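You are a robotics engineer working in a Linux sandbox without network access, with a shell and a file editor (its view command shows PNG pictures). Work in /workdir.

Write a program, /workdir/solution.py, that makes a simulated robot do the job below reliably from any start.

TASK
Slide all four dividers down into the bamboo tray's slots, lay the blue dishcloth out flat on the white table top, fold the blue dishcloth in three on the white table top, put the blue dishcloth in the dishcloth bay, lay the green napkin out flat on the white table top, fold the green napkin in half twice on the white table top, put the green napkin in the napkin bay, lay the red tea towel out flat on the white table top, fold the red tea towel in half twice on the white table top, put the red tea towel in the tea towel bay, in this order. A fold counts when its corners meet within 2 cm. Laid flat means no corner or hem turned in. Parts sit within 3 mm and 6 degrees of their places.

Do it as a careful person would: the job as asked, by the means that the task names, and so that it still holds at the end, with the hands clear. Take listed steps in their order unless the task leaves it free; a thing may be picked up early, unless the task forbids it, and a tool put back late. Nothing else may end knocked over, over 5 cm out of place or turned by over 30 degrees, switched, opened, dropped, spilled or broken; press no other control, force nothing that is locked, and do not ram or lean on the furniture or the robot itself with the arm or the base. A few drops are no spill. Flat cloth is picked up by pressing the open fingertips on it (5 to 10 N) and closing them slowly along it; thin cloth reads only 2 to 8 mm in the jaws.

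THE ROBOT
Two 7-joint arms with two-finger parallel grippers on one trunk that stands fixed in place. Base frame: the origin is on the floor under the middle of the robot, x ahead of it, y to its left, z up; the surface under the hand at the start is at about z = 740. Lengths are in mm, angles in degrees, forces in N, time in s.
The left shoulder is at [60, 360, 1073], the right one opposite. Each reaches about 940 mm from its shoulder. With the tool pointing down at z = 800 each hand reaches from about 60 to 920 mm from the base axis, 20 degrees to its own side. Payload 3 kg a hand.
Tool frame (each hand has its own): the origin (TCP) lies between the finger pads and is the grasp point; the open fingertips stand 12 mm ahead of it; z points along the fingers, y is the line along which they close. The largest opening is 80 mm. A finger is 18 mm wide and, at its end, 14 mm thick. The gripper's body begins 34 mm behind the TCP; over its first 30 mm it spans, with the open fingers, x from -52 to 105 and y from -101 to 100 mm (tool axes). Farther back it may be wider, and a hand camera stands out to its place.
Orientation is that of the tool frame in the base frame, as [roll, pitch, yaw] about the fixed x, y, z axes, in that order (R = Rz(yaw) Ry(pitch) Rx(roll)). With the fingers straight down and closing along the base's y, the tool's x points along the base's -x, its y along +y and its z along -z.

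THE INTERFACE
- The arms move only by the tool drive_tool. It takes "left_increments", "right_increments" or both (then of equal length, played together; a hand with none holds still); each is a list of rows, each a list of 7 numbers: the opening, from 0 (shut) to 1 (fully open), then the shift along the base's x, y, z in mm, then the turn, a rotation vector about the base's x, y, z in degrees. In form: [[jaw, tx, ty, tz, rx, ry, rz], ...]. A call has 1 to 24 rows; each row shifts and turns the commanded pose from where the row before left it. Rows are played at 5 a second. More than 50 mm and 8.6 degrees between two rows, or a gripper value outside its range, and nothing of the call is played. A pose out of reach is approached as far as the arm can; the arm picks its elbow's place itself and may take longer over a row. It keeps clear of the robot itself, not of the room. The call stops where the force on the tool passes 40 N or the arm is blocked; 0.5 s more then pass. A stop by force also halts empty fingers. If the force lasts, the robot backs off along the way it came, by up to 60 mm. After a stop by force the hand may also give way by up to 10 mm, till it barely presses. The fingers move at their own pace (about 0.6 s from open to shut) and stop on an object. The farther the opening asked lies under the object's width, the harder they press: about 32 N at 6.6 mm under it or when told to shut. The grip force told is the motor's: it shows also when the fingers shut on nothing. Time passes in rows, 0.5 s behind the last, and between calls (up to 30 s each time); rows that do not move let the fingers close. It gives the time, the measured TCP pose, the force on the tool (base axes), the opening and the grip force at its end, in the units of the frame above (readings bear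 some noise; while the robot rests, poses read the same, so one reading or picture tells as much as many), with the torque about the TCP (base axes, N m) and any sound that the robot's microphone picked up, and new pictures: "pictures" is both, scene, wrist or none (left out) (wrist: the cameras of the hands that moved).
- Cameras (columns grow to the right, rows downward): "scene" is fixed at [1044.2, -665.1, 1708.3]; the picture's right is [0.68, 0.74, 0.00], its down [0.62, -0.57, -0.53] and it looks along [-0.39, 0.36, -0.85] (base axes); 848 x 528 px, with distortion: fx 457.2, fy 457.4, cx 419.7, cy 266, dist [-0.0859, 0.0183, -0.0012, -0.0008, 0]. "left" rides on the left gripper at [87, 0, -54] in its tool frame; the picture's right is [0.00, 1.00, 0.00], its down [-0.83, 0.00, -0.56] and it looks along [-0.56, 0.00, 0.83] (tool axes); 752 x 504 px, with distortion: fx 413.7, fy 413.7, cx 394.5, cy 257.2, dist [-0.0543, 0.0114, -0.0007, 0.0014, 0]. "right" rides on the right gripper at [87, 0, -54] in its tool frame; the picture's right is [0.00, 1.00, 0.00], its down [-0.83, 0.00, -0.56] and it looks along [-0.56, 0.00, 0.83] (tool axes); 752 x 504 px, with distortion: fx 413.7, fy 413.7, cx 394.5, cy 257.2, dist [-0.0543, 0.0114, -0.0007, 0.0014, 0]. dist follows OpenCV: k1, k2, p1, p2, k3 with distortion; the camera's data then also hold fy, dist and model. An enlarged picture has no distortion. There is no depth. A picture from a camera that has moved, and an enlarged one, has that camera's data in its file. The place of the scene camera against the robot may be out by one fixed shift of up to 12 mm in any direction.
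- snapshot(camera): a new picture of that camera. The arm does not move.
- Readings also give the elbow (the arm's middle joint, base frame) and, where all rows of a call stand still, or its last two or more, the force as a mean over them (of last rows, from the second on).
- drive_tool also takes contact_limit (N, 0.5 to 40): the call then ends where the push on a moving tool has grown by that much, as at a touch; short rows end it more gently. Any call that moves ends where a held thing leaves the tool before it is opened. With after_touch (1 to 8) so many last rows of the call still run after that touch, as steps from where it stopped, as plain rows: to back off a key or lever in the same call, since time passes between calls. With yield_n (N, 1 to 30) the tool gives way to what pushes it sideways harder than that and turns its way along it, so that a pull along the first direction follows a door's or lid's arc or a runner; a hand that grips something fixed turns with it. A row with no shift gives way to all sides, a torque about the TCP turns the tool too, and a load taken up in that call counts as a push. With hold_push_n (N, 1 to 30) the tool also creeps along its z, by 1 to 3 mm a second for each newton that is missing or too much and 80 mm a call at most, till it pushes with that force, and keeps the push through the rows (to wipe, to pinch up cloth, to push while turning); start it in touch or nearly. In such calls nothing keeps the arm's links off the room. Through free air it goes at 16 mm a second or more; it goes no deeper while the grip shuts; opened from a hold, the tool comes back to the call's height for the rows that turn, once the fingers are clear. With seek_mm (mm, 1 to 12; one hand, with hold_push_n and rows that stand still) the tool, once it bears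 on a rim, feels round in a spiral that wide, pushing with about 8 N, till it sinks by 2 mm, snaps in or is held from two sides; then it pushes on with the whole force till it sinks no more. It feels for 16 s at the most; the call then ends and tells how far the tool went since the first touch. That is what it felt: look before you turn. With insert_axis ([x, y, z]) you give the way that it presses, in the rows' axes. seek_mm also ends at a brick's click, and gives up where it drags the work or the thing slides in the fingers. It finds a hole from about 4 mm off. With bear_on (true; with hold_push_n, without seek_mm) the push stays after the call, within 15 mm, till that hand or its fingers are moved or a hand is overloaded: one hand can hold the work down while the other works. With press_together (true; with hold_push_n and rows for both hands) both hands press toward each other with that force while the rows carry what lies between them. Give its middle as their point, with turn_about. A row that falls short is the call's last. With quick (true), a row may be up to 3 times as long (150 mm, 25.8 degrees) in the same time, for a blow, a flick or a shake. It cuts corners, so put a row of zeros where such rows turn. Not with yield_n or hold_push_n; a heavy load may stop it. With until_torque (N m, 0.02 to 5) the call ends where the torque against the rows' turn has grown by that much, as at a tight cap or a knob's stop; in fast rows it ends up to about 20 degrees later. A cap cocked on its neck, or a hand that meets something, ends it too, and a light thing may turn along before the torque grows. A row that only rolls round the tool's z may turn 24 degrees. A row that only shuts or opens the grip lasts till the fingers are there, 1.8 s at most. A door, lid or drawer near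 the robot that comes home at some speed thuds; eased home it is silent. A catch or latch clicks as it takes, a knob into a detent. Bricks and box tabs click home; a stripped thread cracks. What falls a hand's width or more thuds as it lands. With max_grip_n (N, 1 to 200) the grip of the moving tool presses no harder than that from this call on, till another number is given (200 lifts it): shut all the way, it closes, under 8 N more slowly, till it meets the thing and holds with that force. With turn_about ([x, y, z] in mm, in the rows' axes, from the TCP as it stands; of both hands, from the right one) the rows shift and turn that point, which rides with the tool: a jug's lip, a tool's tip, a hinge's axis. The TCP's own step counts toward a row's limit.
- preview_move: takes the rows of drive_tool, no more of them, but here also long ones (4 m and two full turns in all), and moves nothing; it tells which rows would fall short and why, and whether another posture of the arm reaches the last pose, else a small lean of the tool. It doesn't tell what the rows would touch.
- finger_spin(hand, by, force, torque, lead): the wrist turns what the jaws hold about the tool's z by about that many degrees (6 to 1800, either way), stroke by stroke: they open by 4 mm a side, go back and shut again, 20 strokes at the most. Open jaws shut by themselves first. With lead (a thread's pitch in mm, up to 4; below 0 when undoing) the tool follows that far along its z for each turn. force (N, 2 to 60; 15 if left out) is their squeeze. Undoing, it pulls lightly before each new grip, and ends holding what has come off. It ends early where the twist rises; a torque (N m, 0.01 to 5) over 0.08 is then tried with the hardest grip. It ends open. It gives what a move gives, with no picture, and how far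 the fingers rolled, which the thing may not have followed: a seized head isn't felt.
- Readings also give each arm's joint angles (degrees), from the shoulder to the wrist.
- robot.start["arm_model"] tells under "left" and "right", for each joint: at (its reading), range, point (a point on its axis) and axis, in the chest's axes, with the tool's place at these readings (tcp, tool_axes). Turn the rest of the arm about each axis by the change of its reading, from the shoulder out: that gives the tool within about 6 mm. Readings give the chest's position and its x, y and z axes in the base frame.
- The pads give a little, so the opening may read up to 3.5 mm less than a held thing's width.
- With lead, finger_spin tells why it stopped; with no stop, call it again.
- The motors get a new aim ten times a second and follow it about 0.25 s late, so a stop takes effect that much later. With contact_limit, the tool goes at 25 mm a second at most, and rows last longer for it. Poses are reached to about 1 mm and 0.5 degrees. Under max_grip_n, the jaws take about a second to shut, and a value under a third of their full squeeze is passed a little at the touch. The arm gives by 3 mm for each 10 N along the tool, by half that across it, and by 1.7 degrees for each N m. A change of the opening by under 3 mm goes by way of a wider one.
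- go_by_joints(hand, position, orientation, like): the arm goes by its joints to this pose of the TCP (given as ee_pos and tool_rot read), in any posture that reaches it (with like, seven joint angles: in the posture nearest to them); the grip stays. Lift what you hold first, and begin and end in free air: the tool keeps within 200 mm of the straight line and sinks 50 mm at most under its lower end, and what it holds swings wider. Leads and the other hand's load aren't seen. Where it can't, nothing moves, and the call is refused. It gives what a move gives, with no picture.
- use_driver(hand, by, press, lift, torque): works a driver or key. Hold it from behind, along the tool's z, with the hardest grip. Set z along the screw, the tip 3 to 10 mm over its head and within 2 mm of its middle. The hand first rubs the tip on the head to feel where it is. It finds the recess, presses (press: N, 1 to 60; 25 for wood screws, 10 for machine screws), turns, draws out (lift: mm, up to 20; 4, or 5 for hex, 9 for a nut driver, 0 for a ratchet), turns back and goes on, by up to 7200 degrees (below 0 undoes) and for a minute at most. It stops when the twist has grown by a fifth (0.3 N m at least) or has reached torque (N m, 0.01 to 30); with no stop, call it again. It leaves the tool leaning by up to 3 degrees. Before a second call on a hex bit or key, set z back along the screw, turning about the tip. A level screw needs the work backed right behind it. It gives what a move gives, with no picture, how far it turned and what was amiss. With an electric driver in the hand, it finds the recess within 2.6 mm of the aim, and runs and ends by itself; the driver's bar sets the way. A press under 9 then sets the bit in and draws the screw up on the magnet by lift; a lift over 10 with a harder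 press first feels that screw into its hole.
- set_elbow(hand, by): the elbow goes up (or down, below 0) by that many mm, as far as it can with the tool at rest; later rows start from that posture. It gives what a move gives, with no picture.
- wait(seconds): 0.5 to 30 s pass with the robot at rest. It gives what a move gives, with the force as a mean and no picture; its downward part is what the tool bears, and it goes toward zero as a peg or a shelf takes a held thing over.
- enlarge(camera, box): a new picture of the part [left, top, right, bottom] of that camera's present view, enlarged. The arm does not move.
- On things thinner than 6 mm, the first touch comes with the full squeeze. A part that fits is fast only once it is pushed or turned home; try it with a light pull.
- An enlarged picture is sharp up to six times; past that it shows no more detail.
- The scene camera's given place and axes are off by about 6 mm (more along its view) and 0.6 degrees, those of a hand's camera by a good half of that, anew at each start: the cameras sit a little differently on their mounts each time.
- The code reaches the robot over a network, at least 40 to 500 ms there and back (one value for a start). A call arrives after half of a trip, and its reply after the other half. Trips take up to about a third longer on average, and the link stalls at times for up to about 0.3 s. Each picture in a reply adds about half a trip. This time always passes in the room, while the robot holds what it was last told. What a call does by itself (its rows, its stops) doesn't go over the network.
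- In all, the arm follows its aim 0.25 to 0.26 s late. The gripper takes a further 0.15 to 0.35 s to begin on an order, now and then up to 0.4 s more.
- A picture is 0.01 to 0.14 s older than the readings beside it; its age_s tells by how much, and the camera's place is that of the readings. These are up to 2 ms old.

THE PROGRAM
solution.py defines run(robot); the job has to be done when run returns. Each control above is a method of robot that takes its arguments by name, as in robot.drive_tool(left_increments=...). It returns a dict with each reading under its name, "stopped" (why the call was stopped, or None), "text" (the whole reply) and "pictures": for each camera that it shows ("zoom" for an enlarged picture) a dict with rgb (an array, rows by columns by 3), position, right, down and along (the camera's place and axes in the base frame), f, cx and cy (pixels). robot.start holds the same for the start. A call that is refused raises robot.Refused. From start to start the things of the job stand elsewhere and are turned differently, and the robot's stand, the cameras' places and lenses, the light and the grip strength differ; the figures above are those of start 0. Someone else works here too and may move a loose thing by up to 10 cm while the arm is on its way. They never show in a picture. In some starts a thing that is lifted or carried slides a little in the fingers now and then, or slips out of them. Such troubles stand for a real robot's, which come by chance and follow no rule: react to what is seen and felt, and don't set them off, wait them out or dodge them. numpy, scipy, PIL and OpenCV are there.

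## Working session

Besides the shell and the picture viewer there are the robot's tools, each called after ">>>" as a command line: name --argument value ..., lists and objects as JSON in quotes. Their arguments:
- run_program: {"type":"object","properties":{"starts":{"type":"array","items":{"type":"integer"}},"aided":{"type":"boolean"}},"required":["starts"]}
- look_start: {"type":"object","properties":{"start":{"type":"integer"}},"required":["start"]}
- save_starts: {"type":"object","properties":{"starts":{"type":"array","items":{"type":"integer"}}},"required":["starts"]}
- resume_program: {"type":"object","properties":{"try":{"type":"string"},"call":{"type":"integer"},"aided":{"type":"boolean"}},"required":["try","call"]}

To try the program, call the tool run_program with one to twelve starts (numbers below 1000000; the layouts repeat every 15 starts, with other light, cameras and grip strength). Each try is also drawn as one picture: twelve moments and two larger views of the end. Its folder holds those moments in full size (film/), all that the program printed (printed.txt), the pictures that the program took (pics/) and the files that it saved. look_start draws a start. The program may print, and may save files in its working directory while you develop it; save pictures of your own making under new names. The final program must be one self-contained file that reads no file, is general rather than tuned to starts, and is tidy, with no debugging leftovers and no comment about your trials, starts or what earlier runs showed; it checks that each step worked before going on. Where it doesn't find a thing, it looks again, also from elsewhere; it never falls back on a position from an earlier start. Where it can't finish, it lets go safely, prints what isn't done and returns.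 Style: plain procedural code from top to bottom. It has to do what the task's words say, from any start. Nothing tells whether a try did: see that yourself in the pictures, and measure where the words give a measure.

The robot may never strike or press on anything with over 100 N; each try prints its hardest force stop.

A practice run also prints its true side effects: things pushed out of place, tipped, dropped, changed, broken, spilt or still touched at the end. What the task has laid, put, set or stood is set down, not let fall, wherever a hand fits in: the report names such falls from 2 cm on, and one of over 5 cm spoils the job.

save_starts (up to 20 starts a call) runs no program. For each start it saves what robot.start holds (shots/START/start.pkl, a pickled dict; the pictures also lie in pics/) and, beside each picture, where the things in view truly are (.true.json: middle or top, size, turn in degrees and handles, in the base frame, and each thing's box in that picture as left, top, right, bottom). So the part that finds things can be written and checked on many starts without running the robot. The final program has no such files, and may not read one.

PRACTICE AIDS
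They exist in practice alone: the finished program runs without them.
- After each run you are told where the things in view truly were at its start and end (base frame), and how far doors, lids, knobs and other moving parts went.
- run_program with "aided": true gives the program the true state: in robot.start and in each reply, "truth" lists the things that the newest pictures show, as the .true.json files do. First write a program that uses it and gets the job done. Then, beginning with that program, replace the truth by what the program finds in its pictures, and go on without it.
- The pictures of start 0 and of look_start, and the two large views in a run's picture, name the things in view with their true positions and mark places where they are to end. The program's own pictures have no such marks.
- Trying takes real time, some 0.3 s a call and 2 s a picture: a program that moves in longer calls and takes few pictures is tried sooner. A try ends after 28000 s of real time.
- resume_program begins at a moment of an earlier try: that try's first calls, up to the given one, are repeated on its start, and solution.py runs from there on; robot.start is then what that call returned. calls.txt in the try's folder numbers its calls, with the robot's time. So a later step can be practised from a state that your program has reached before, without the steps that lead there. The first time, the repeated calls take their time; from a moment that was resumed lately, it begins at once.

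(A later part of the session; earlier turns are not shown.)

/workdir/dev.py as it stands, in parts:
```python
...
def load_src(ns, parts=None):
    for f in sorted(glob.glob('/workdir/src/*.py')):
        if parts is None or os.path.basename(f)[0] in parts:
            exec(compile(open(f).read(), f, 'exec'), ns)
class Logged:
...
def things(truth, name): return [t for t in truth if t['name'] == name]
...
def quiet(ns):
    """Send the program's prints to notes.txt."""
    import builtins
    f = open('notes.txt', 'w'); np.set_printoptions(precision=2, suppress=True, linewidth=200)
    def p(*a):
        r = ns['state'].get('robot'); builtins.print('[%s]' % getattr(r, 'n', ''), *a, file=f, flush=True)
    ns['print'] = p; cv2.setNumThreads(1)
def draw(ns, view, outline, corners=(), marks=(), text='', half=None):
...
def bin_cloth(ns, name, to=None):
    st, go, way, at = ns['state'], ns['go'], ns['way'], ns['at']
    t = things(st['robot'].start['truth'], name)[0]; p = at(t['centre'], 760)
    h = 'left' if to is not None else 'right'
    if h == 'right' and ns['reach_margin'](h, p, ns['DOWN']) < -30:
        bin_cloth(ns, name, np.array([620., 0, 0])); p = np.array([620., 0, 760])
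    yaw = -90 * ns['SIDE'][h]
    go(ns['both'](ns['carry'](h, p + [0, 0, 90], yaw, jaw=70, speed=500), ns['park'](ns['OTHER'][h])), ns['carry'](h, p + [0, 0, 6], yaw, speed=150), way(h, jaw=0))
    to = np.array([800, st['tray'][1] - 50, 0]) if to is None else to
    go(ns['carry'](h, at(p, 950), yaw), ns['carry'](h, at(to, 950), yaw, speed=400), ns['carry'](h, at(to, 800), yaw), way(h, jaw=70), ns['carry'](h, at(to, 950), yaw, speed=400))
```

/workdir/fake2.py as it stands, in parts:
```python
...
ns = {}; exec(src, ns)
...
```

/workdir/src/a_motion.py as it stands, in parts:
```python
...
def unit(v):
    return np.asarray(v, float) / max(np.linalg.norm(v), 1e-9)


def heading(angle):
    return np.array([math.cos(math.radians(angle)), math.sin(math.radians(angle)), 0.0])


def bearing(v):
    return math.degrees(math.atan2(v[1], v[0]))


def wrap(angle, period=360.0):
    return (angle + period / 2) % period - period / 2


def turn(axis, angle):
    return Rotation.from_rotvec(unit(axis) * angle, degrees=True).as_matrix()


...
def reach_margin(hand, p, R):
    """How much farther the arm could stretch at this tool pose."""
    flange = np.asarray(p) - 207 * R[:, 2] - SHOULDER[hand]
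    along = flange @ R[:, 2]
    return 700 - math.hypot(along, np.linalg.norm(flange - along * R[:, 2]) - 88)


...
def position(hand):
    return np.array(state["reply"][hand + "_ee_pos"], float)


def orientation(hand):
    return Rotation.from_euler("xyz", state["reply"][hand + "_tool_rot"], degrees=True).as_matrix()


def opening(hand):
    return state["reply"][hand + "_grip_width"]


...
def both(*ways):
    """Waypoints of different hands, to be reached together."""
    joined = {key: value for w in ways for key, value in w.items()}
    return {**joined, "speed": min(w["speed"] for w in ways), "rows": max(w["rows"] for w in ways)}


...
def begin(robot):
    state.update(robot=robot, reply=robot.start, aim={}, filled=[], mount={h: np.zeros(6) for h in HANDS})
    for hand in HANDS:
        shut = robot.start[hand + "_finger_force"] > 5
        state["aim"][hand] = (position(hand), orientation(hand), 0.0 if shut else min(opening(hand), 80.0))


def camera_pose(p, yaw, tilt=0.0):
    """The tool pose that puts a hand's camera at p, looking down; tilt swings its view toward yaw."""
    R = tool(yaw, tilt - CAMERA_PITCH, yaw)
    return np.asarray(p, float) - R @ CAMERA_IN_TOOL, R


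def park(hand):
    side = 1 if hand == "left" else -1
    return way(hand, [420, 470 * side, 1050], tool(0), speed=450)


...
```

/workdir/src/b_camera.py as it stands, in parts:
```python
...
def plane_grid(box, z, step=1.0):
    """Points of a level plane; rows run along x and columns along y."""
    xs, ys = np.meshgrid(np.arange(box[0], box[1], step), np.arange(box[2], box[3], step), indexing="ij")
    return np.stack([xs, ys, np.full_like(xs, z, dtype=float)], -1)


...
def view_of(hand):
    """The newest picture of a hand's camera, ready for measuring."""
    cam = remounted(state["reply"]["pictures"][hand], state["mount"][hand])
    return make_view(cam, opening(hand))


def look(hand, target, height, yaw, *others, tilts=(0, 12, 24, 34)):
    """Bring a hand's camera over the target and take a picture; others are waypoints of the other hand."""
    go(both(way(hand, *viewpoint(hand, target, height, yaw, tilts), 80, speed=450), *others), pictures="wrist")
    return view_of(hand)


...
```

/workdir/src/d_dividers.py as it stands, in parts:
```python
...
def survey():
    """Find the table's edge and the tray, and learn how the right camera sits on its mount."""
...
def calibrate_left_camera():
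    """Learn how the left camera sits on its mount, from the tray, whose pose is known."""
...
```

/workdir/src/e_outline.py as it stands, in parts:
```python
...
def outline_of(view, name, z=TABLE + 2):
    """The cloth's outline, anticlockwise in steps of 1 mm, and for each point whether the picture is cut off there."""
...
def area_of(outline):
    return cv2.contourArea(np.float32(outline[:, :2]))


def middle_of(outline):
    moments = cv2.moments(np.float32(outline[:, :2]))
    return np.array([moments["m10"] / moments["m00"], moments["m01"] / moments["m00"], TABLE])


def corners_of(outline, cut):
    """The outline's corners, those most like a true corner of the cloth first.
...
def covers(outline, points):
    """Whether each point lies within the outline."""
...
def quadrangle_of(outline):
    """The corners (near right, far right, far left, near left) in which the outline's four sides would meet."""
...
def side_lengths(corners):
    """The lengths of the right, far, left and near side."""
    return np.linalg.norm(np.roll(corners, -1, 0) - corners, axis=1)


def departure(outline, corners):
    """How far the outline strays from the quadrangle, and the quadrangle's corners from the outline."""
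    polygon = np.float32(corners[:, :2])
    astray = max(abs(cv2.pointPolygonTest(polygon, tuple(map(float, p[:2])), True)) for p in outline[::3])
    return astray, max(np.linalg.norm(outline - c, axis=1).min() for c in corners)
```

```bash
cd /workdir && cp src/f_handling.py old_f_handling.txt && cat > src/f_handling.py <<'EOF'


# ---------------------------------------------------------------- handling cloth

# A grip tells for each hand where it pinches, and the bearing from its outer finger to its inner one.
SIDE = {"left": 1, "right": -1}
OTHER = {"left": "right", "right": "left"}
TOUCH = TABLE + FINGERTIP + 3.0
OVERLAP = 7.0


def reaching(hand, p, R):
    """The orientation R, leaning out no more than it must for the hand to reach p."""
    axis = heading(bearing(np.asarray(p) - SHOULDER[hand]) - 90)
    leans = np.arange(0, 71, 2.0)
    margins = [reach_margin(hand, p, turn(axis, lean) @ R) for lean in leans]
    return turn(axis, leans[np.argmax(np.minimum(margins, 8))]) @ R


def carry(hand, p, R, **pace):
    return way(hand, p, reaching(hand, p, R), **pace)


def nearer_hand(p):
    return "left" if p[1] > 0 else "right"


def has_cloth(hand):
    return 0.9 < opening(hand) < 40 and aim(hand)[2] == 0


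def see_cloth(name, near, height=480):
    """Look down on a cloth till all of it shows. Gives the picture, its outline and where that is cut off."""
    for _ in range(3):
        hand = nearer_hand(near)
        view = look(hand, near - [0.15 * height, 0, 0], height, -180 * SIDE[hand], park(OTHER[hand]))
        outline, cut = outline_of(view, name)
        if outline is None or not cut.any():
            break
        near, height = at((outline.min(0) + outline.max(0)) / 2, TABLE), height + 40
    return view, outline, cut


def hem_orientations(axis, span, turns=(0, 0)):
    """How both hands stand at a hem that runs from the right one to the left one; they lean apart where they come close."""
    room = np.interp(wrap(axis - 90) + 90, [0, 45, 90, 135, 180], [255, 175, 175, 195, 285])
    lean = np.clip((room - span) / 6, 0, 16)
    yaws = {hand: axis - 90 - 90 * SIDE[hand] + t for hand, t in zip(HANDS, turns)}
    return {hand: tool(yaw, lean * (1 - 0.3 * SIDE[hand] * heading(axis)[0]), yaw) for hand, yaw in yaws.items()}


def over(spot, R, height=0.0):
    """Where the TCP is when the fingertips' lowest edge stands this high over cloth at the spot."""
    edge = FINGERTIP * R[:, 2] - 9 * R[:, 0] * np.clip(R[2, 0] * 8, -1, 1)
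    return at(spot, TABLE + 3 + height) - edge


def pinch(poses, gap):
    """Press the open fingertips on the cloth and close them slowly along it; poses gives each hand's spot and orientation."""
    go(both(*[carry(hand, over(spot, R, 90), R, jaw=gap, speed=450) for hand, (spot, R) in poses.items()],
            *[park(hand) for hand in HANDS if hand not in poses]))
    go(both(*[way(hand, over(spot, R, 30), R) for hand, (spot, R) in poses.items()]),
       both(*[way(hand, over(spot, R, 8), speed=60) for hand, (spot, R) in poses.items()]))
    go(both(*[way(hand, rows=5) for hand in poses]), hold_push_n=7, pictures="wrist" if state.get("film") else None)
    before = [(position(h)[2], state["reply"][h + "_force"][2]) for h in poses]
    t0 = state["reply"]["time"]
    for n in range(3):
        if not go(both(*[way(hand, jaw=0, rows=3) for hand in poses]), hold_push_n=7, pictures="wrist" if state.get("film") else None)["stopped"]:
            break
    print("pinch", gap, n, np.array(before).ravel(), np.array([(position(h)[2], state["reply"][h + "_force"][2], opening(h)) for h in poses]).ravel(), round(state["reply"]["time"] - t0, 1))
    return all(has_cloth(hand) for hand in poses)


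def rise(hands):
    go(both(*[carry(hand, aim(hand)[0] + 70 * UP, aim(hand)[1], speed=200) for hand in hands]), pictures="wrist" if state.get("film") else None)


def drop_pinch(hands, gap):
    go(both(*[way(hand, jaw=gap) for hand in hands]))
    rise(hands)


def smooth_out(outward, gap):
    """Undo a pinch: the inner finger stays where it is while the outer one strokes the hem out; outward is per hand."""
    options = {"hold_push_n": state["press"]} if state["press"] else {}
    if options:
        go(both(*[way(hand, rows=4) for hand in outward]), **options)
    go(both(*[way(hand, aim(hand)[0] + gap / 2 * heading(angle), jaw=gap, rows=5) for hand, angle in outward.items()]),
       both(*[way(hand, rows=2) for hand in outward]), **options)
    print("smoothed", state["reply"]["stopped"], [(position(h)[2], state["reply"][h + "_force"][2], opening(h)) for h in outward])
    if state["reply"]["stopped"]:
        go(both(*[way(hand, jaw=gap) for hand in outward]))
    rise(outward)


def spot_at(outline, tip, inward, gap):
    """The place for a pinch along this bearing with both fingers on the cloth and the outer one nearest to a tip."""
    grid = plane_grid((tip[0] - 80, tip[0] + 80, tip[1] - 80, tip[1] + 80), tip[2], 2.0).reshape(-1, 3)
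    u, v = heading(inward), heading(inward + 90)
    pads = [along * u + across * v for along in (-gap / 2 - OVERLAP + 2, 0, gap / 2 + 7) for across in (-5, 5)]
    fits = covers(outline, grid[:, None] + np.array(pads)).all(1) & (grid[:, 0] > state["edge"] + 12 + gap / 2 * abs(u[0]))
    miss = np.linalg.norm(grid - gap / 2 * u - tip, axis=1) + 1000 * ~fits
    return grid[miss.argmin()], miss.min()


def single_yaw(hand, inward):
    """The yaw at which a hand closes along this bearing, with its wrist near the middle of its range."""
    return -70 * SIDE[hand] + wrap(inward - 90 + 70 * SIDE[hand], 180)


def move_heap(outline, goal):
    """Take a crumpled cloth by its middle and draw it to the goal."""
    inner = outline[outline[:, 0] > state["edge"] + 20]
    spot = middle_of(outline if len(inner) < 20 else inner)
    hand = nearer_hand(spot + goal - [0, 0, 0])
    yaw = bearing(spot - SHOULDER[hand])
    R = reaching(hand, at(spot, TOUCH + 30), tool(yaw + 180 * (hand == "right") - 180 * (hand == "left")))
    if pinch({hand: (spot, R)}, 70) or opening(hand) > 1:
        go(carry(hand, at(spot, TABLE + 170), R), carry(hand, at(goal, TABLE + 170), R), carry(hand, at(goal, TOUCH + 25), R, speed=150))
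    drop_pinch([hand], 70)


def hang_and_draw(name, outline, corner, y, gap):
    """Let the cloth hang from one corner, and draw it out over the table so that its other corners show."""
    hand = max(HANDS, key=lambda h: reach_margin(h, corner["tip"], DOWN))
    side, length = SIDE[hand], math.hypot(*CLOTHS[name]["sides"]) - gap
    spot, _ = spot_at(outline, corner["tip"], corner["inward"], gap)
    yaw = single_yaw(hand, corner["inward"])
    if not pinch({hand: (spot, tool(yaw))}, gap):
        return drop_pinch([hand], gap)
    inward = 45 * side
    turned = tool(yaw + wrap(inward - corner["inward"]))
    if abs(yaw + wrap(inward - corner["inward"]) + 40 * side) > 150:
        inward = 45 * side
        turned = tool(single_yaw(hand, inward))
    end = np.array([state["edge"] + 90, y - side * 90, TOUCH + 6])
    start = at(end + (length + 90) * heading(inward), TABLE + length + 40)
    go(carry(hand, at(spot, TABLE + 200), tool(yaw)), carry(hand, start, turned, speed=200), way(hand, rows=4))
    print("hung", opening(hand), state["reply"]["stopped"])
    if has_cloth(hand):
        go(carry(hand, end + 60 * heading(inward) + 25 * UP, turned), carry(hand, end, turned, speed=150))
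        return smooth_out({hand: inward + 180}, gap)
    drop_pinch([hand], gap)


def corner_grip(outline, right, left, gap):
    """Spots near two corners and the turns of the hands there, such that they stay clear of each other; and a rating."""
    axis = bearing(left - right)
    choices = [[(t, *spot_at(outline, tip, axis - 90 + t, gap)) for t in (0, -25, 25, -50, 50)] for tip in (left, right)]

    def cost(choice):
        bulk = sum(max(55, 100 * abs(heading(t)[1]) + 20 * heading(t)[0]) for t, _, _ in choice)
        squeeze = max(bulk + 25 - np.linalg.norm(choice[0][1] - choice[1][1]), 0)
        return 10 * squeeze + sum(miss + abs(t) / 6 for t, _, miss in choice)

    best = min(((a, b) for a in choices[0] for b in choices[1]), key=cost)
    spots = [spot for _, spot, _ in best]
    return spots, [t + wrap(axis - bearing(spots[0] - spots[1])) for t, _, _ in best], cost(best)


def take_hem(spots, turns, gap):
    """Pinch a hem with both hands, at the left and the right spot. Gives what is held, or None."""
    hem = {"span": np.linalg.norm(spots[0] - spots[1]), "turns": turns, "gap": gap,
           "middle": at((spots[0] + spots[1]) / 2, TABLE), "axis": bearing(spots[0] - spots[1])}
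    orientations = hem_orientations(hem["axis"], hem["span"], turns)
    if pinch({hand: (spot, orientations[hand]) for hand, spot in zip(HANDS, spots)}, gap):
        return hem
    return drop_pinch(HANDS, gap)


def hold(hem, middle, height, axis, **pace):
    """The waypoint at which the held hem lies along this axis, this high over the place of its middle."""
    orientations = hem_orientations(axis, hem["span"], hem["turns"])
    return both(*[carry(hand, over(middle + SIDE[hand] * hem["span"] / 2 * heading(axis), R, height), R, **pace)
                  for hand, R in orientations.items()])


def outward_of(hem, axis):
    return {hand: axis + 90 + t for hand, t in zip(HANDS, hem["turns"])}


def give_up_hem(hem):
    """Lower what is still held to the table and let it go."""
    go(both(*[carry(hand, at([max(aim(hand)[0][0] - 150, state["edge"] + 100), aim(hand)[0][1]], TOUCH + 30), tool(-90 * SIDE[hand]))
              for hand in HANDS]))
    drop_pinch(HANDS, hem["gap"])


def stretch_and_lay(name, hem, y):
    """Lift the cloth by the held corners, pull the hem between them straight, and lay the cloth down toward the robot."""
    short, long = CLOTHS[name]["sides"]
    top, middle = long - hem["gap"] + 20, np.array([740, y, TABLE])
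    hem["span"] -= 4
    go(hold(hem, hem["middle"], 110, hem["axis"]), hold(hem, middle, top, 90), hold(hem, middle, top, 90, rows=2))
    if all(map(has_cloth, HANDS)):
        before, first = position("left") - position("right"), hem["span"]
        go(both(*[way(hand, aim(hand)[0] + SIDE[hand] * (long + 40 - hem["span"]) / 2 * heading(90), speed=25) for hand in HANDS]), contact_limit=3)
        hem["span"] += (position("left") - position("right") - before)[1] - 5
        print("stretched", round(first), round(hem["span"]), [(opening(h), state["reply"][h + "_force"][1]) for h in HANDS], (state["reply"]["stopped"] or "")[:60])
    if all(map(has_cloth, HANDS)):
        near, top = np.array([state["edge"] + 50 + hem["gap"], y, TABLE]), (short if hem["span"] > short + 20 else long) - hem["gap"] + 5
        far = np.array([900, y, TABLE])
        go(hold(hem, middle, top + 15, 90), hold(hem, far, top, 90, speed=150), hold(hem, far, top, 90, rows=3),
           hold(hem, near + [70, 0, 0], 30, 90), hold(hem, near, state["drop"], 90, speed=150))
        print("laid", [opening(h) for h in HANDS], state["reply"]["stopped"])
    if all(map(has_cloth, HANDS)):
        return smooth_out(outward_of(hem, 90), hem["gap"])
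    give_up_hem(hem)


def take_side(right, left, gap):
    """Pinch a straight side of a flat or folded cloth at its two corners."""
    along, inward = unit(left - right), heading(bearing(left - right) - 90)
    return take_hem([corner + (OVERLAP + gap / 2) * inward - side * 11 * along for corner, side in ((left, 1), (right, -1))], (0, 0), gap)


def lower_corners(name, guesses, axis):
    """Measure the corners of the layer on the table, each by the camera of the hand above it."""
    found = {}
    for hand, guess in guesses.items():
        outline, cut = outline_of(view_of(hand), name)
        near = [] if outline is None else [c["tip"] for c in corners_of(outline, cut) if np.linalg.norm(c["tip"] - guess) < 70]
        diagonal = heading(axis + 90 - 45 * SIDE[hand])
        found[hand] = max(near, key=lambda tip: tip @ diagonal) if near else None
    return found


def fold_in_half(name, hem, length, origin, axis, layers):
    """Lay the hanging cloth down away from the robot, then carry the held hem back onto the free one."""
    u, taken = heading(axis - 90), OVERLAP + hem["gap"]
    free, radius = length - taken, length / 2 - taken
    hem["span"] -= 2

    def place(s, height, **pace):
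        return hold(hem, origin + s * u, height, axis, **pace)

    go(hold(hem, hem["middle"], 0.6 * free, hem["axis"], speed=150), place(-50, free + 25, speed=150), place(-50, free + 25, rows=5))
    if all(map(has_cloth, HANDS)):
        go(place(-30, free, speed=100), place(length / 2 + 0.75 * radius, 0.6 * radius, speed=120), place(length / 2 + 0.3 * radius, 0.85 * radius, speed=100),
           place(length / 2 - 0.1 * radius, 0.85 * radius, speed=100), place(length / 2 - 0.5 * radius, 0.65 * radius, speed=100), pictures="both")
    if not all(map(has_cloth, HANDS)):
        return give_up_hem(hem)
    guesses = {hand: origin + SIDE[hand] * (hem["span"] / 2 + 12) * heading(axis) for hand in HANDS}
    found = lower_corners(name, guesses, axis)
    print("lower", [None if found[h] is None else np.array([(found[h] - guesses[h]) @ u, (found[h] - guesses[h]) @ heading(axis)]) for h in HANDS])
    shifts = [found[hand] - guesses[hand] for hand in HANDS if found[hand] is not None]
    if shifts:
        origin = origin + at(np.mean(shifts, 0), 0)
    if len(shifts) == 2:
        axis += wrap(bearing(found["left"] - found["right"]) - axis)
        u = heading(axis - 90)
    go(place(taken + 0.15 * radius, 0.3 * radius + 3 * layers, speed=80), place(taken, state["drop"] + 3 * layers, speed=80))
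    smooth_out(outward_of(hem, axis), hem["gap"])


def fold_in_three(hem, length):
    """Carry the held hem out over the cloth and back, so that the cloth lies in three layers."""
    u, free = heading(hem["axis"] - 90), length - OVERLAP - hem["gap"]
    far = hem["middle"] + free * u
    first, second = free - length / 3, free - 2 * length / 3
    hem["span"] -= 2

    def place(s, height, **pace):
        return hold(hem, far + s * u, height, hem["axis"], **pace)

    path = [place(-length / 3 - first * math.cos(a), 0.75 * first * math.sin(a), speed=110) for a in np.radians([30, 60, 90, 120, 150])]
    go(*path, place(second - 3, 12, speed=80), pictures="both")
    go(place(0.3 * second, second + 8, speed=80), place(-0.6 * second, 0.7 * second + 8, speed=80), place(-second, state["drop"] + 8, speed=80), pictures="both")
    smooth_out(outward_of(hem, hem["axis"]), hem["gap"])
EOF
cat >> dev.py <<'EOF'
def sweep_dividers(ns):
    """Practice only: shove the dividers off the near edge, by the true state."""
    st, go, way, tool, at = ns['state'], ns['go'], ns['way'], ns['tool'], ns['at']
    y = st['tray'][1]
    ds = [d for d in things(st['robot'].start['truth'], 'tray divider')]
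    for rep in range(3):
        if not ds: break
        d = max(ds, key=lambda d: d['centre'][0]); x = d['centre'][0] + abs(np.cos(np.radians(d['yaw']))) * 60 + 30
        yy = d['centre'][1] if rep else np.mean([e['centre'][1] for e in ds])
        R = ns['reaching']('right', np.array([x, yy, 775]), tool(0))
        go(way('right', [x, yy, 850], R, 80, speed=600), way('right', [x, yy, 772], speed=300), way('right', [min(x, 780), yy, 770], tool(0), speed=240), way('right', [435, yy, 770], speed=240), way('right', [435, yy, 900], speed=600))
        ns['look']('right', (640, y + 330), 480, 90)
        ds = [d for d in things(st['robot'].truth, 'tray divider') if d['centre'][1] > y + 190 and d['centre'][2] > 700]
EOF
cat > solution.py <<'EOF'
import sys, time, os, traceback
sys.path.insert(0, '/workdir')
import dev
dev.load_src(globals()); dev.quiet(globals())
def show(name, near, tag):
    view, outline, cut = see_cloth(name, near, 400)
    q = quadrangle_of(outline); state['n'] += 1
    print(tag, state['reply']['time'], 'area', round(area_of(outline)), side_lengths(q), np.array(departure(outline, q)), q[:, :2].ravel())
    cv2.imwrite('r%d.png' % state['n'], dev.draw(globals(), view, outline, [], q, '%d %s' % (state['k'], tag)))
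    return outline, q
def side_toward(q, outward):
    k = max(range(4), key=lambda k: unit(q[k] + q[k - 1] - 2 * q.mean(0)) @ heading(outward))
    return q[k], q[k - 1], (side_lengths(q)[k] + side_lengths(q)[k - 2]) / 2
def run(robot):
    robot = dev.Logged(robot); begin(robot)
    k = state['k'] = int(os.getcwd().split('start')[-1])
    name = list(CLOTHS)[k % 3]; v = k // 3 % 4
    gap0 = (38, 48)[v % 2]
    state.update(press=(0, 3)[v // 2], drop=(5, 3)[v // 2], n=0)
    survey(); dev.sweep_dividers(globals()); calibrate_left_camera()
    c = state['tray'][1] + 355
    if k % 3 == 0: dev.bin_cloth(globals(), 'green napkin', np.array([900, c + 540, 0]))
    if k % 3 >= 1: dev.bin_cloth(globals(), 'blue dishcloth')
    if k % 3 == 2: dev.bin_cloth(globals(), 'green napkin')
    near = at(dev.things(robot.start['truth'], name)[0]['centre'], TABLE)
    y = 40 if k % 3 == 2 else -20
    short, long = CLOTHS[name]['sides']
    print(name, 'gap', gap0, 'press', state['press'], state['reply']['time'])
    tried = []; last = 0; was_two = False
    for n in range(9):
        view, outline, cut = see_cloth(name, near)
        if outline is None: return
        corners = [q for q in corners_of(outline, cut) if q['tip'][0] > state['edge'] + 5][:7]
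        again = 0
        for q in corners:
            m = sum(np.linalg.norm(q['tip'] - t) < 15 for t in tried); q['again'] = m
            q['rating'] = (q['rating'] + 0.05) * 0.6 ** m
        q4 = quadrangle_of(outline); near = middle_of(outline); L = side_lengths(q4); dep = departure(outline, q4)
        print('round', n, state['reply']['time'], 'area', round(area_of(outline)), L, np.array(dep))
        flat = min(np.abs(L - [short, long, short, long]).max(), np.abs(L - [long, short, long, short]).max()) < 16 and max(dep) < 10
        def ok(h, q): return reach_margin(h, q['tip'] + 20 * heading(q['inward']) + 20 * UP, DOWN) > 0
        def fit(a, b):
            d = np.linalg.norm(a['tip'] - b['tip']); axis = bearing(b['tip'] - a['tip'])
            facing = np.mean([heading(q['inward']) @ heading(axis - 90) for q in (a, b)])
            return (d > 140) * (d < long + 25) * (0.3 + min(d / long, 1) ** 3) * (10 < axis < 170) * np.clip(facing * 2 + 0.3, 0, 1)
        pairs = [(a['rating'] * b['rating'] * fit(a, b), a, b) for a in corners for b in corners if a is not b and ok('right', a) and ok('left', b)]
        pair = max(pairs, key=lambda p: p[0]) if pairs else None
        two = pair and pair[0] > (0.03 if n else 0.12)
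        ones = [q for q in corners if ok('left', q) or ok('right', q)]
        one = max(ones, key=lambda q: q['rating']) if ones else None
        chosen = pair[1:] if two else [one] if one else []
        gap = gap0 + 10 * max([q['again'] for q in chosen] + [0]); gap = min(gap, 68)
        tried = tried[-4:] * (abs(area_of(outline) - last) < 2500) + [q['tip'] for q in chosen]; last = area_of(outline)
        state['n'] += 1
        cv2.imwrite('r%d.png' % state['n'], dev.draw(globals(), view, outline, corners, [] if flat else [q['tip'] for q in chosen], '%d r%d' % (k, n)))
        if flat: break
        if n == 8 or state['reply']['time'] > 270: return
        if two:
            spots, turns, cost = corner_grip(outline, pair[1]['tip'], pair[2]['tip'], gap)
            print('grip', np.round(turns), round(cost))
            two = cost < 200
        if two:
            hem = take_hem(spots, turns, gap)
            if hem: stretch_and_lay(name, hem, y)
        elif one: hang_and_draw(name, outline, one, y, gap)
        else: move_heap(outline, np.array([640, y, TABLE]))
        near = np.array([640, y, TABLE])
    state['film'] = True
    def take(q, outward):
        for gap in (gap0, gap0 + 10):
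            right, left, length = side_toward(q, outward)
            hem = take_side(right, left, gap)
            if hem: return hem, length
            q = show(name, q.mean(0), 'retry')[1]
        return None, None
    hem, length = take(q4, 180)
    if not hem: return
    if k % 3 == 0:
        fold_in_three(hem, 250)
        outline, q = show(name, near, 'fold3')
    else:
        fold_in_half(name, hem, length, np.array([state['edge'] + 80 + 0.29 * hem['span'], -70 - 0.4 * (length - 250), TABLE]), 125, 1)
        outline, q = show(name, np.array([650, -20, TABLE]), 'fold1')
        hem, length = take(q, 125)
        if not hem: return
        fold_in_half(name, hem, length, np.array([state['edge'] + 100, -40, TABLE]), 90, 2)
        outline, q = show(name, np.array([640, -40, TABLE]), 'fold2')
    gap = gap0 + 10
    L = side_lengths(q); outward = 270 if k % 3 == 0 or L[1] > L[0] + 30 else 180
    right, left, length = side_toward(q, outward)
    inward = bearing(left - right) - 90; u = heading(inward)
    spot = (right + left) / 2 + (OVERLAP + gap / 2) * u; R = tool(single_yaw('right', inward))
    if pinch({'right': (spot, R)}, gap):
        free = length - gap - OVERLAP
        go(both(way('right', over(spot, R, free + 50), speed=120), way('left', *camera_pose(at(spot + [-120, 290, 0], 930), -70, 62), 80, speed=450)), way('right', rows=3), pictures='both')
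        print('carried', opening('right'))
        go(way('right', over(spot + (free + 20) * u, R, free + 20), speed=120), way('right', rows=3), way('right', over(spot + 20 * u, R, 25), speed=120), way('right', over(spot, R, 8), speed=120))
        smooth_out({'right': inward + 180}, gap)
    else: drop_pinch(['right'], gap)
    show(name, middle_of(outline), 'moved')
EOF
sed -i "s/    yaw = -90 \* ns\['SIDE'\]\[h\]/    yaw = ns['tool'](-90 * ns['SIDE'][h])/" dev.py; cat fake2.py fake.py
```

```text
import sys, os, fake, numpy as np, json, pickle
src = open('/workdir/solution.py').read().replace('dev.quiet(globals())', 'np.set_printoptions(precision=1, suppress=True, linewidth=200)')
for a in sys.argv[3:]: src = src.replace(*a.split('=>'))
ns = {}; exec(src, ns)
k = int(sys.argv[1].split('start')[-1])
f = fake.Fake(os.path.abspath(sys.argv[1]), k, lambda s, h: 3.0)
f.start['truth'] = json.load(open(f'/workdir/shots/{k % 15}/pics/000_scene.true.json'))['things']
d = f.drive_tool
def drive(**kw):
    r = d(**kw); r['pictures']['scene'] = f.start['pictures']['scene']; return r
f.drive_tool = drive; f.enlarge = lambda **kw: {}; f.preview_move = lambda **kw: {'text': ''}
os.makedirs(f'/workdir/tmp/start{sys.argv[2]}', exist_ok=True); os.chdir(f'/workdir/tmp/start{sys.argv[2]}'); ns['run'](f)
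"""A stand-in robot that replays a run's pictures by nearest camera place: catches crashes before a real run."""
import glob, json, pickle, sys, numpy as np, dev
from scipy.spatial.transform import Rotation
class Fake:
    class Refused(Exception): pass
    def __init__(s, folder, start, width=lambda s, h: 12):
        s.start = pickle.load(open(f'/workdir/shots/{start % 15}/start.pkl', 'rb')); s.r = dict(s.start); s.width = width
        s.files = {h: sorted(glob.glob(f'{folder}/pics/*_{h}.png')) for h in ('left', 'right')}
        s.meta = {h: [json.load(open(f[:-4] + '.json')) for f in s.files[h]] for h in s.files}
    def drive_tool(s, pictures=None, **kw):
        r = dict(s.r); r['pictures'] = {}; r['stopped'] = None; r['text'] = ''
        for h in ('left', 'right'):
            rows = kw.get(h + '_increments')
            if not rows: continue
            assert len(rows) <= 24
            p = np.array(r[h + '_ee_pos']); R = Rotation.from_euler('xyz', r[h + '_tool_rot'], degrees=True)
            k = 3 if kw.get('quick') else 1
            for row in rows:
                assert np.linalg.norm(row[1:4]) <= 50 * k + 1e-6 and np.linalg.norm(row[4:]) <= 8.6 * k, row
                p = p + row[1:4]; R = Rotation.from_rotvec(row[4:], degrees=True) * R
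            r[h + '_ee_pos'] = p.round(1).tolist(); r[h + '_tool_rot'] = R.as_euler('xyz', degrees=True).round(1).tolist()
            r[h + '_grip_width'] = max(80 * rows[-1][0], s.width(s, h))
            if pictures:
                eye = p + R.apply([87, 0, -54]); right = R.apply([0, 1, 0])
                i = int(np.argmin([np.linalg.norm(eye - m['position']) + 300 * np.linalg.norm(right - m['right']) for m in s.meta[h]]))
                r['pictures'][h] = dev.load(s.files[h][i])
        s.r = r
        return r
if __name__ == '__main__':
    import os
    ns = {}; exec(open('/workdir/solution.py').read().replace('dev.quiet(globals())', 'np.set_printoptions(precision=1, suppress=True, linewidth=200)'), ns)
    f = Fake(os.path.abspath(sys.argv[1]), int(sys.argv[1].split('start')[-1])); os.chdir('/workdir/tmp'); ns['run'](f)
```

```bash
cd /workdir && python3 fake2.py runs/011_start57 57 "state['reply']['time'] > 270=>n==3" 2>&1 | tail -12 | cut -c1-200; python3 fake2.py runs/011_start57 58 "if flat: break=>if n==1: break" "name = list(CLOTHS)[k % 3]=>name = list(CLOTHS)[0]" 2>&1 | tail -22 | cut -c1-200;  python3 fake2.py runs/011_start57 57 "if flat: break=>if n==1: break" "elif one: hang=>elif 0: hang" "two = pair and=>two = 0 and" 2>&1 | tail -12 | cut -c1-200
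```

```text
pinch 48 0 [763.   0.] [763.   0.   3.] 0.0
hung 3.0 None
smoothed None [(np.float64(761.0), 0.0, 48.0)]
round 1 0.0 area 28906 [163.4 340.2 163.4 340.2] [ 80.8 121. ]
pinch 48 0 [763.    0.3] [763.    0.3   3. ] 0.0
hung 3.0 None
smoothed None [(np.float64(761.0), 0.3, 48.0)]
round 2 0.0 area 28906 [163.4 340.2 163.4 340.2] [ 80.8 121. ]
pinch 48 0 [763.    0.3] [763.    0.3   3. ] 0.0
hung 3.0 None
smoothed None [(np.float64(761.0), 0.3, 48.0)]
round 3 0.0 area 28906 [163.4 340.2 163.4 340.2] [ 80.8 121. ]
calibrated [ 752.7 -554.9  740.    -0.2    0.     0. ] 387 [-2.3 -2.5 -6.3  0.  -0.1  0.1] [np.float32(0.23647736), np.float32(0.0041142944)] 462.0
left 147 [ 0.4 -1.7  3.2 -0.1  0.4 -0.1]
blue dishcloth gap 48 press 3 0.0
round 0 0.0 area 29325 [190.3 216.  184.6 115.3] [23.7 18.4]
pinch 48 0 [763.   0.] [763.   0.   3.] 0.0
hung 3.0 None
smoothed None [(np.float64(761.0), 0.0, 48.0)]
round 1 0.0 area 28906 [163.4 340.2 163.4 340.2] [ 80.8 121. ]
pinch 48 0 [763.    0.3 763.    0. ] [763.    0.3   3.  763.    0.    3. ] 0.0
lower [None, None]
smoothed None [(np.float64(761.0), 0.3, 48.0), (np.float64(761.0), 0.0, 48.0)]
fold1 0.0 area 53088 [251.  251.1 180.3 252.5] [ 9.3 12.9] [ 483.7 -118.3  732.6 -150.6  746.5  100.1  567.3  119.9]
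pinch 48 0 [764.5   0.3 765.4   0. ] [764.5   0.3   3.  765.4   0.    3. ] 0.0
lower [None, None]
smoothed None [(np.float64(764.2), 0.3, 48.0), (np.float64(764.2), 0.0, 48.0)]
fold2 0.0 area 17700 [220.   33.4 147.4 217. ] [33.1 51.2] [ 656.7 -159.9  668.    59.8  646.6   85.5  520.6    9.1]
pinch 58 0 [763.   0.] [763.   0.   3.] 0.0
carried 3.0
smoothed None [(np.float64(763.0), 0.0, 58.0)]
moved 0.0 area 50001 [258.6 253.4 155.3 254. ] [15.3 22. ] [ 473.7 -113.3  729.6 -150.8  743.8  102.3  588.9  113.1]
left 147 [ 0.4 -1.7  3.2 -0.1  0.4 -0.1]
blue dishcloth gap 48 press 3 0.0
round 0 0.0 area 29325 [190.3 216.  184.6 115.3] [23.7 18.4]
pinch 70 0 [763.    0.3] [763.    0.3   3. ] 0.0
round 1 0.0 area 28906 [163.4 340.2 163.4 340.2] [ 80.8 121. ]
pinch 48 0 [763.    0.3 763.    0. ] [763.    0.3   3.  763.    0.    3. ] 0.0
smoothed None [(np.float64(766.0), 0.3, 48.0), (np.float64(766.0), 0.0, 48.0)]
fold3 0.0 area 50001 [258.6 253.4 155.3 254. ] [15.3 22. ] [ 473.7 -113.3  729.6 -150.8  743.8  102.3  588.9  113.1]
pinch 58 0 [763.   0.] [763.   0.   3.] 0.0
carried 3.0
smoothed None [(np.float64(763.0), 0.0, 58.0)]
moved 0.0 area 17700 [220.   33.4 147.4 217. ] [33.1 51.2] [ 656.7 -159.9  668.    59.8  646.6   85.5  520.6    9.1]
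```

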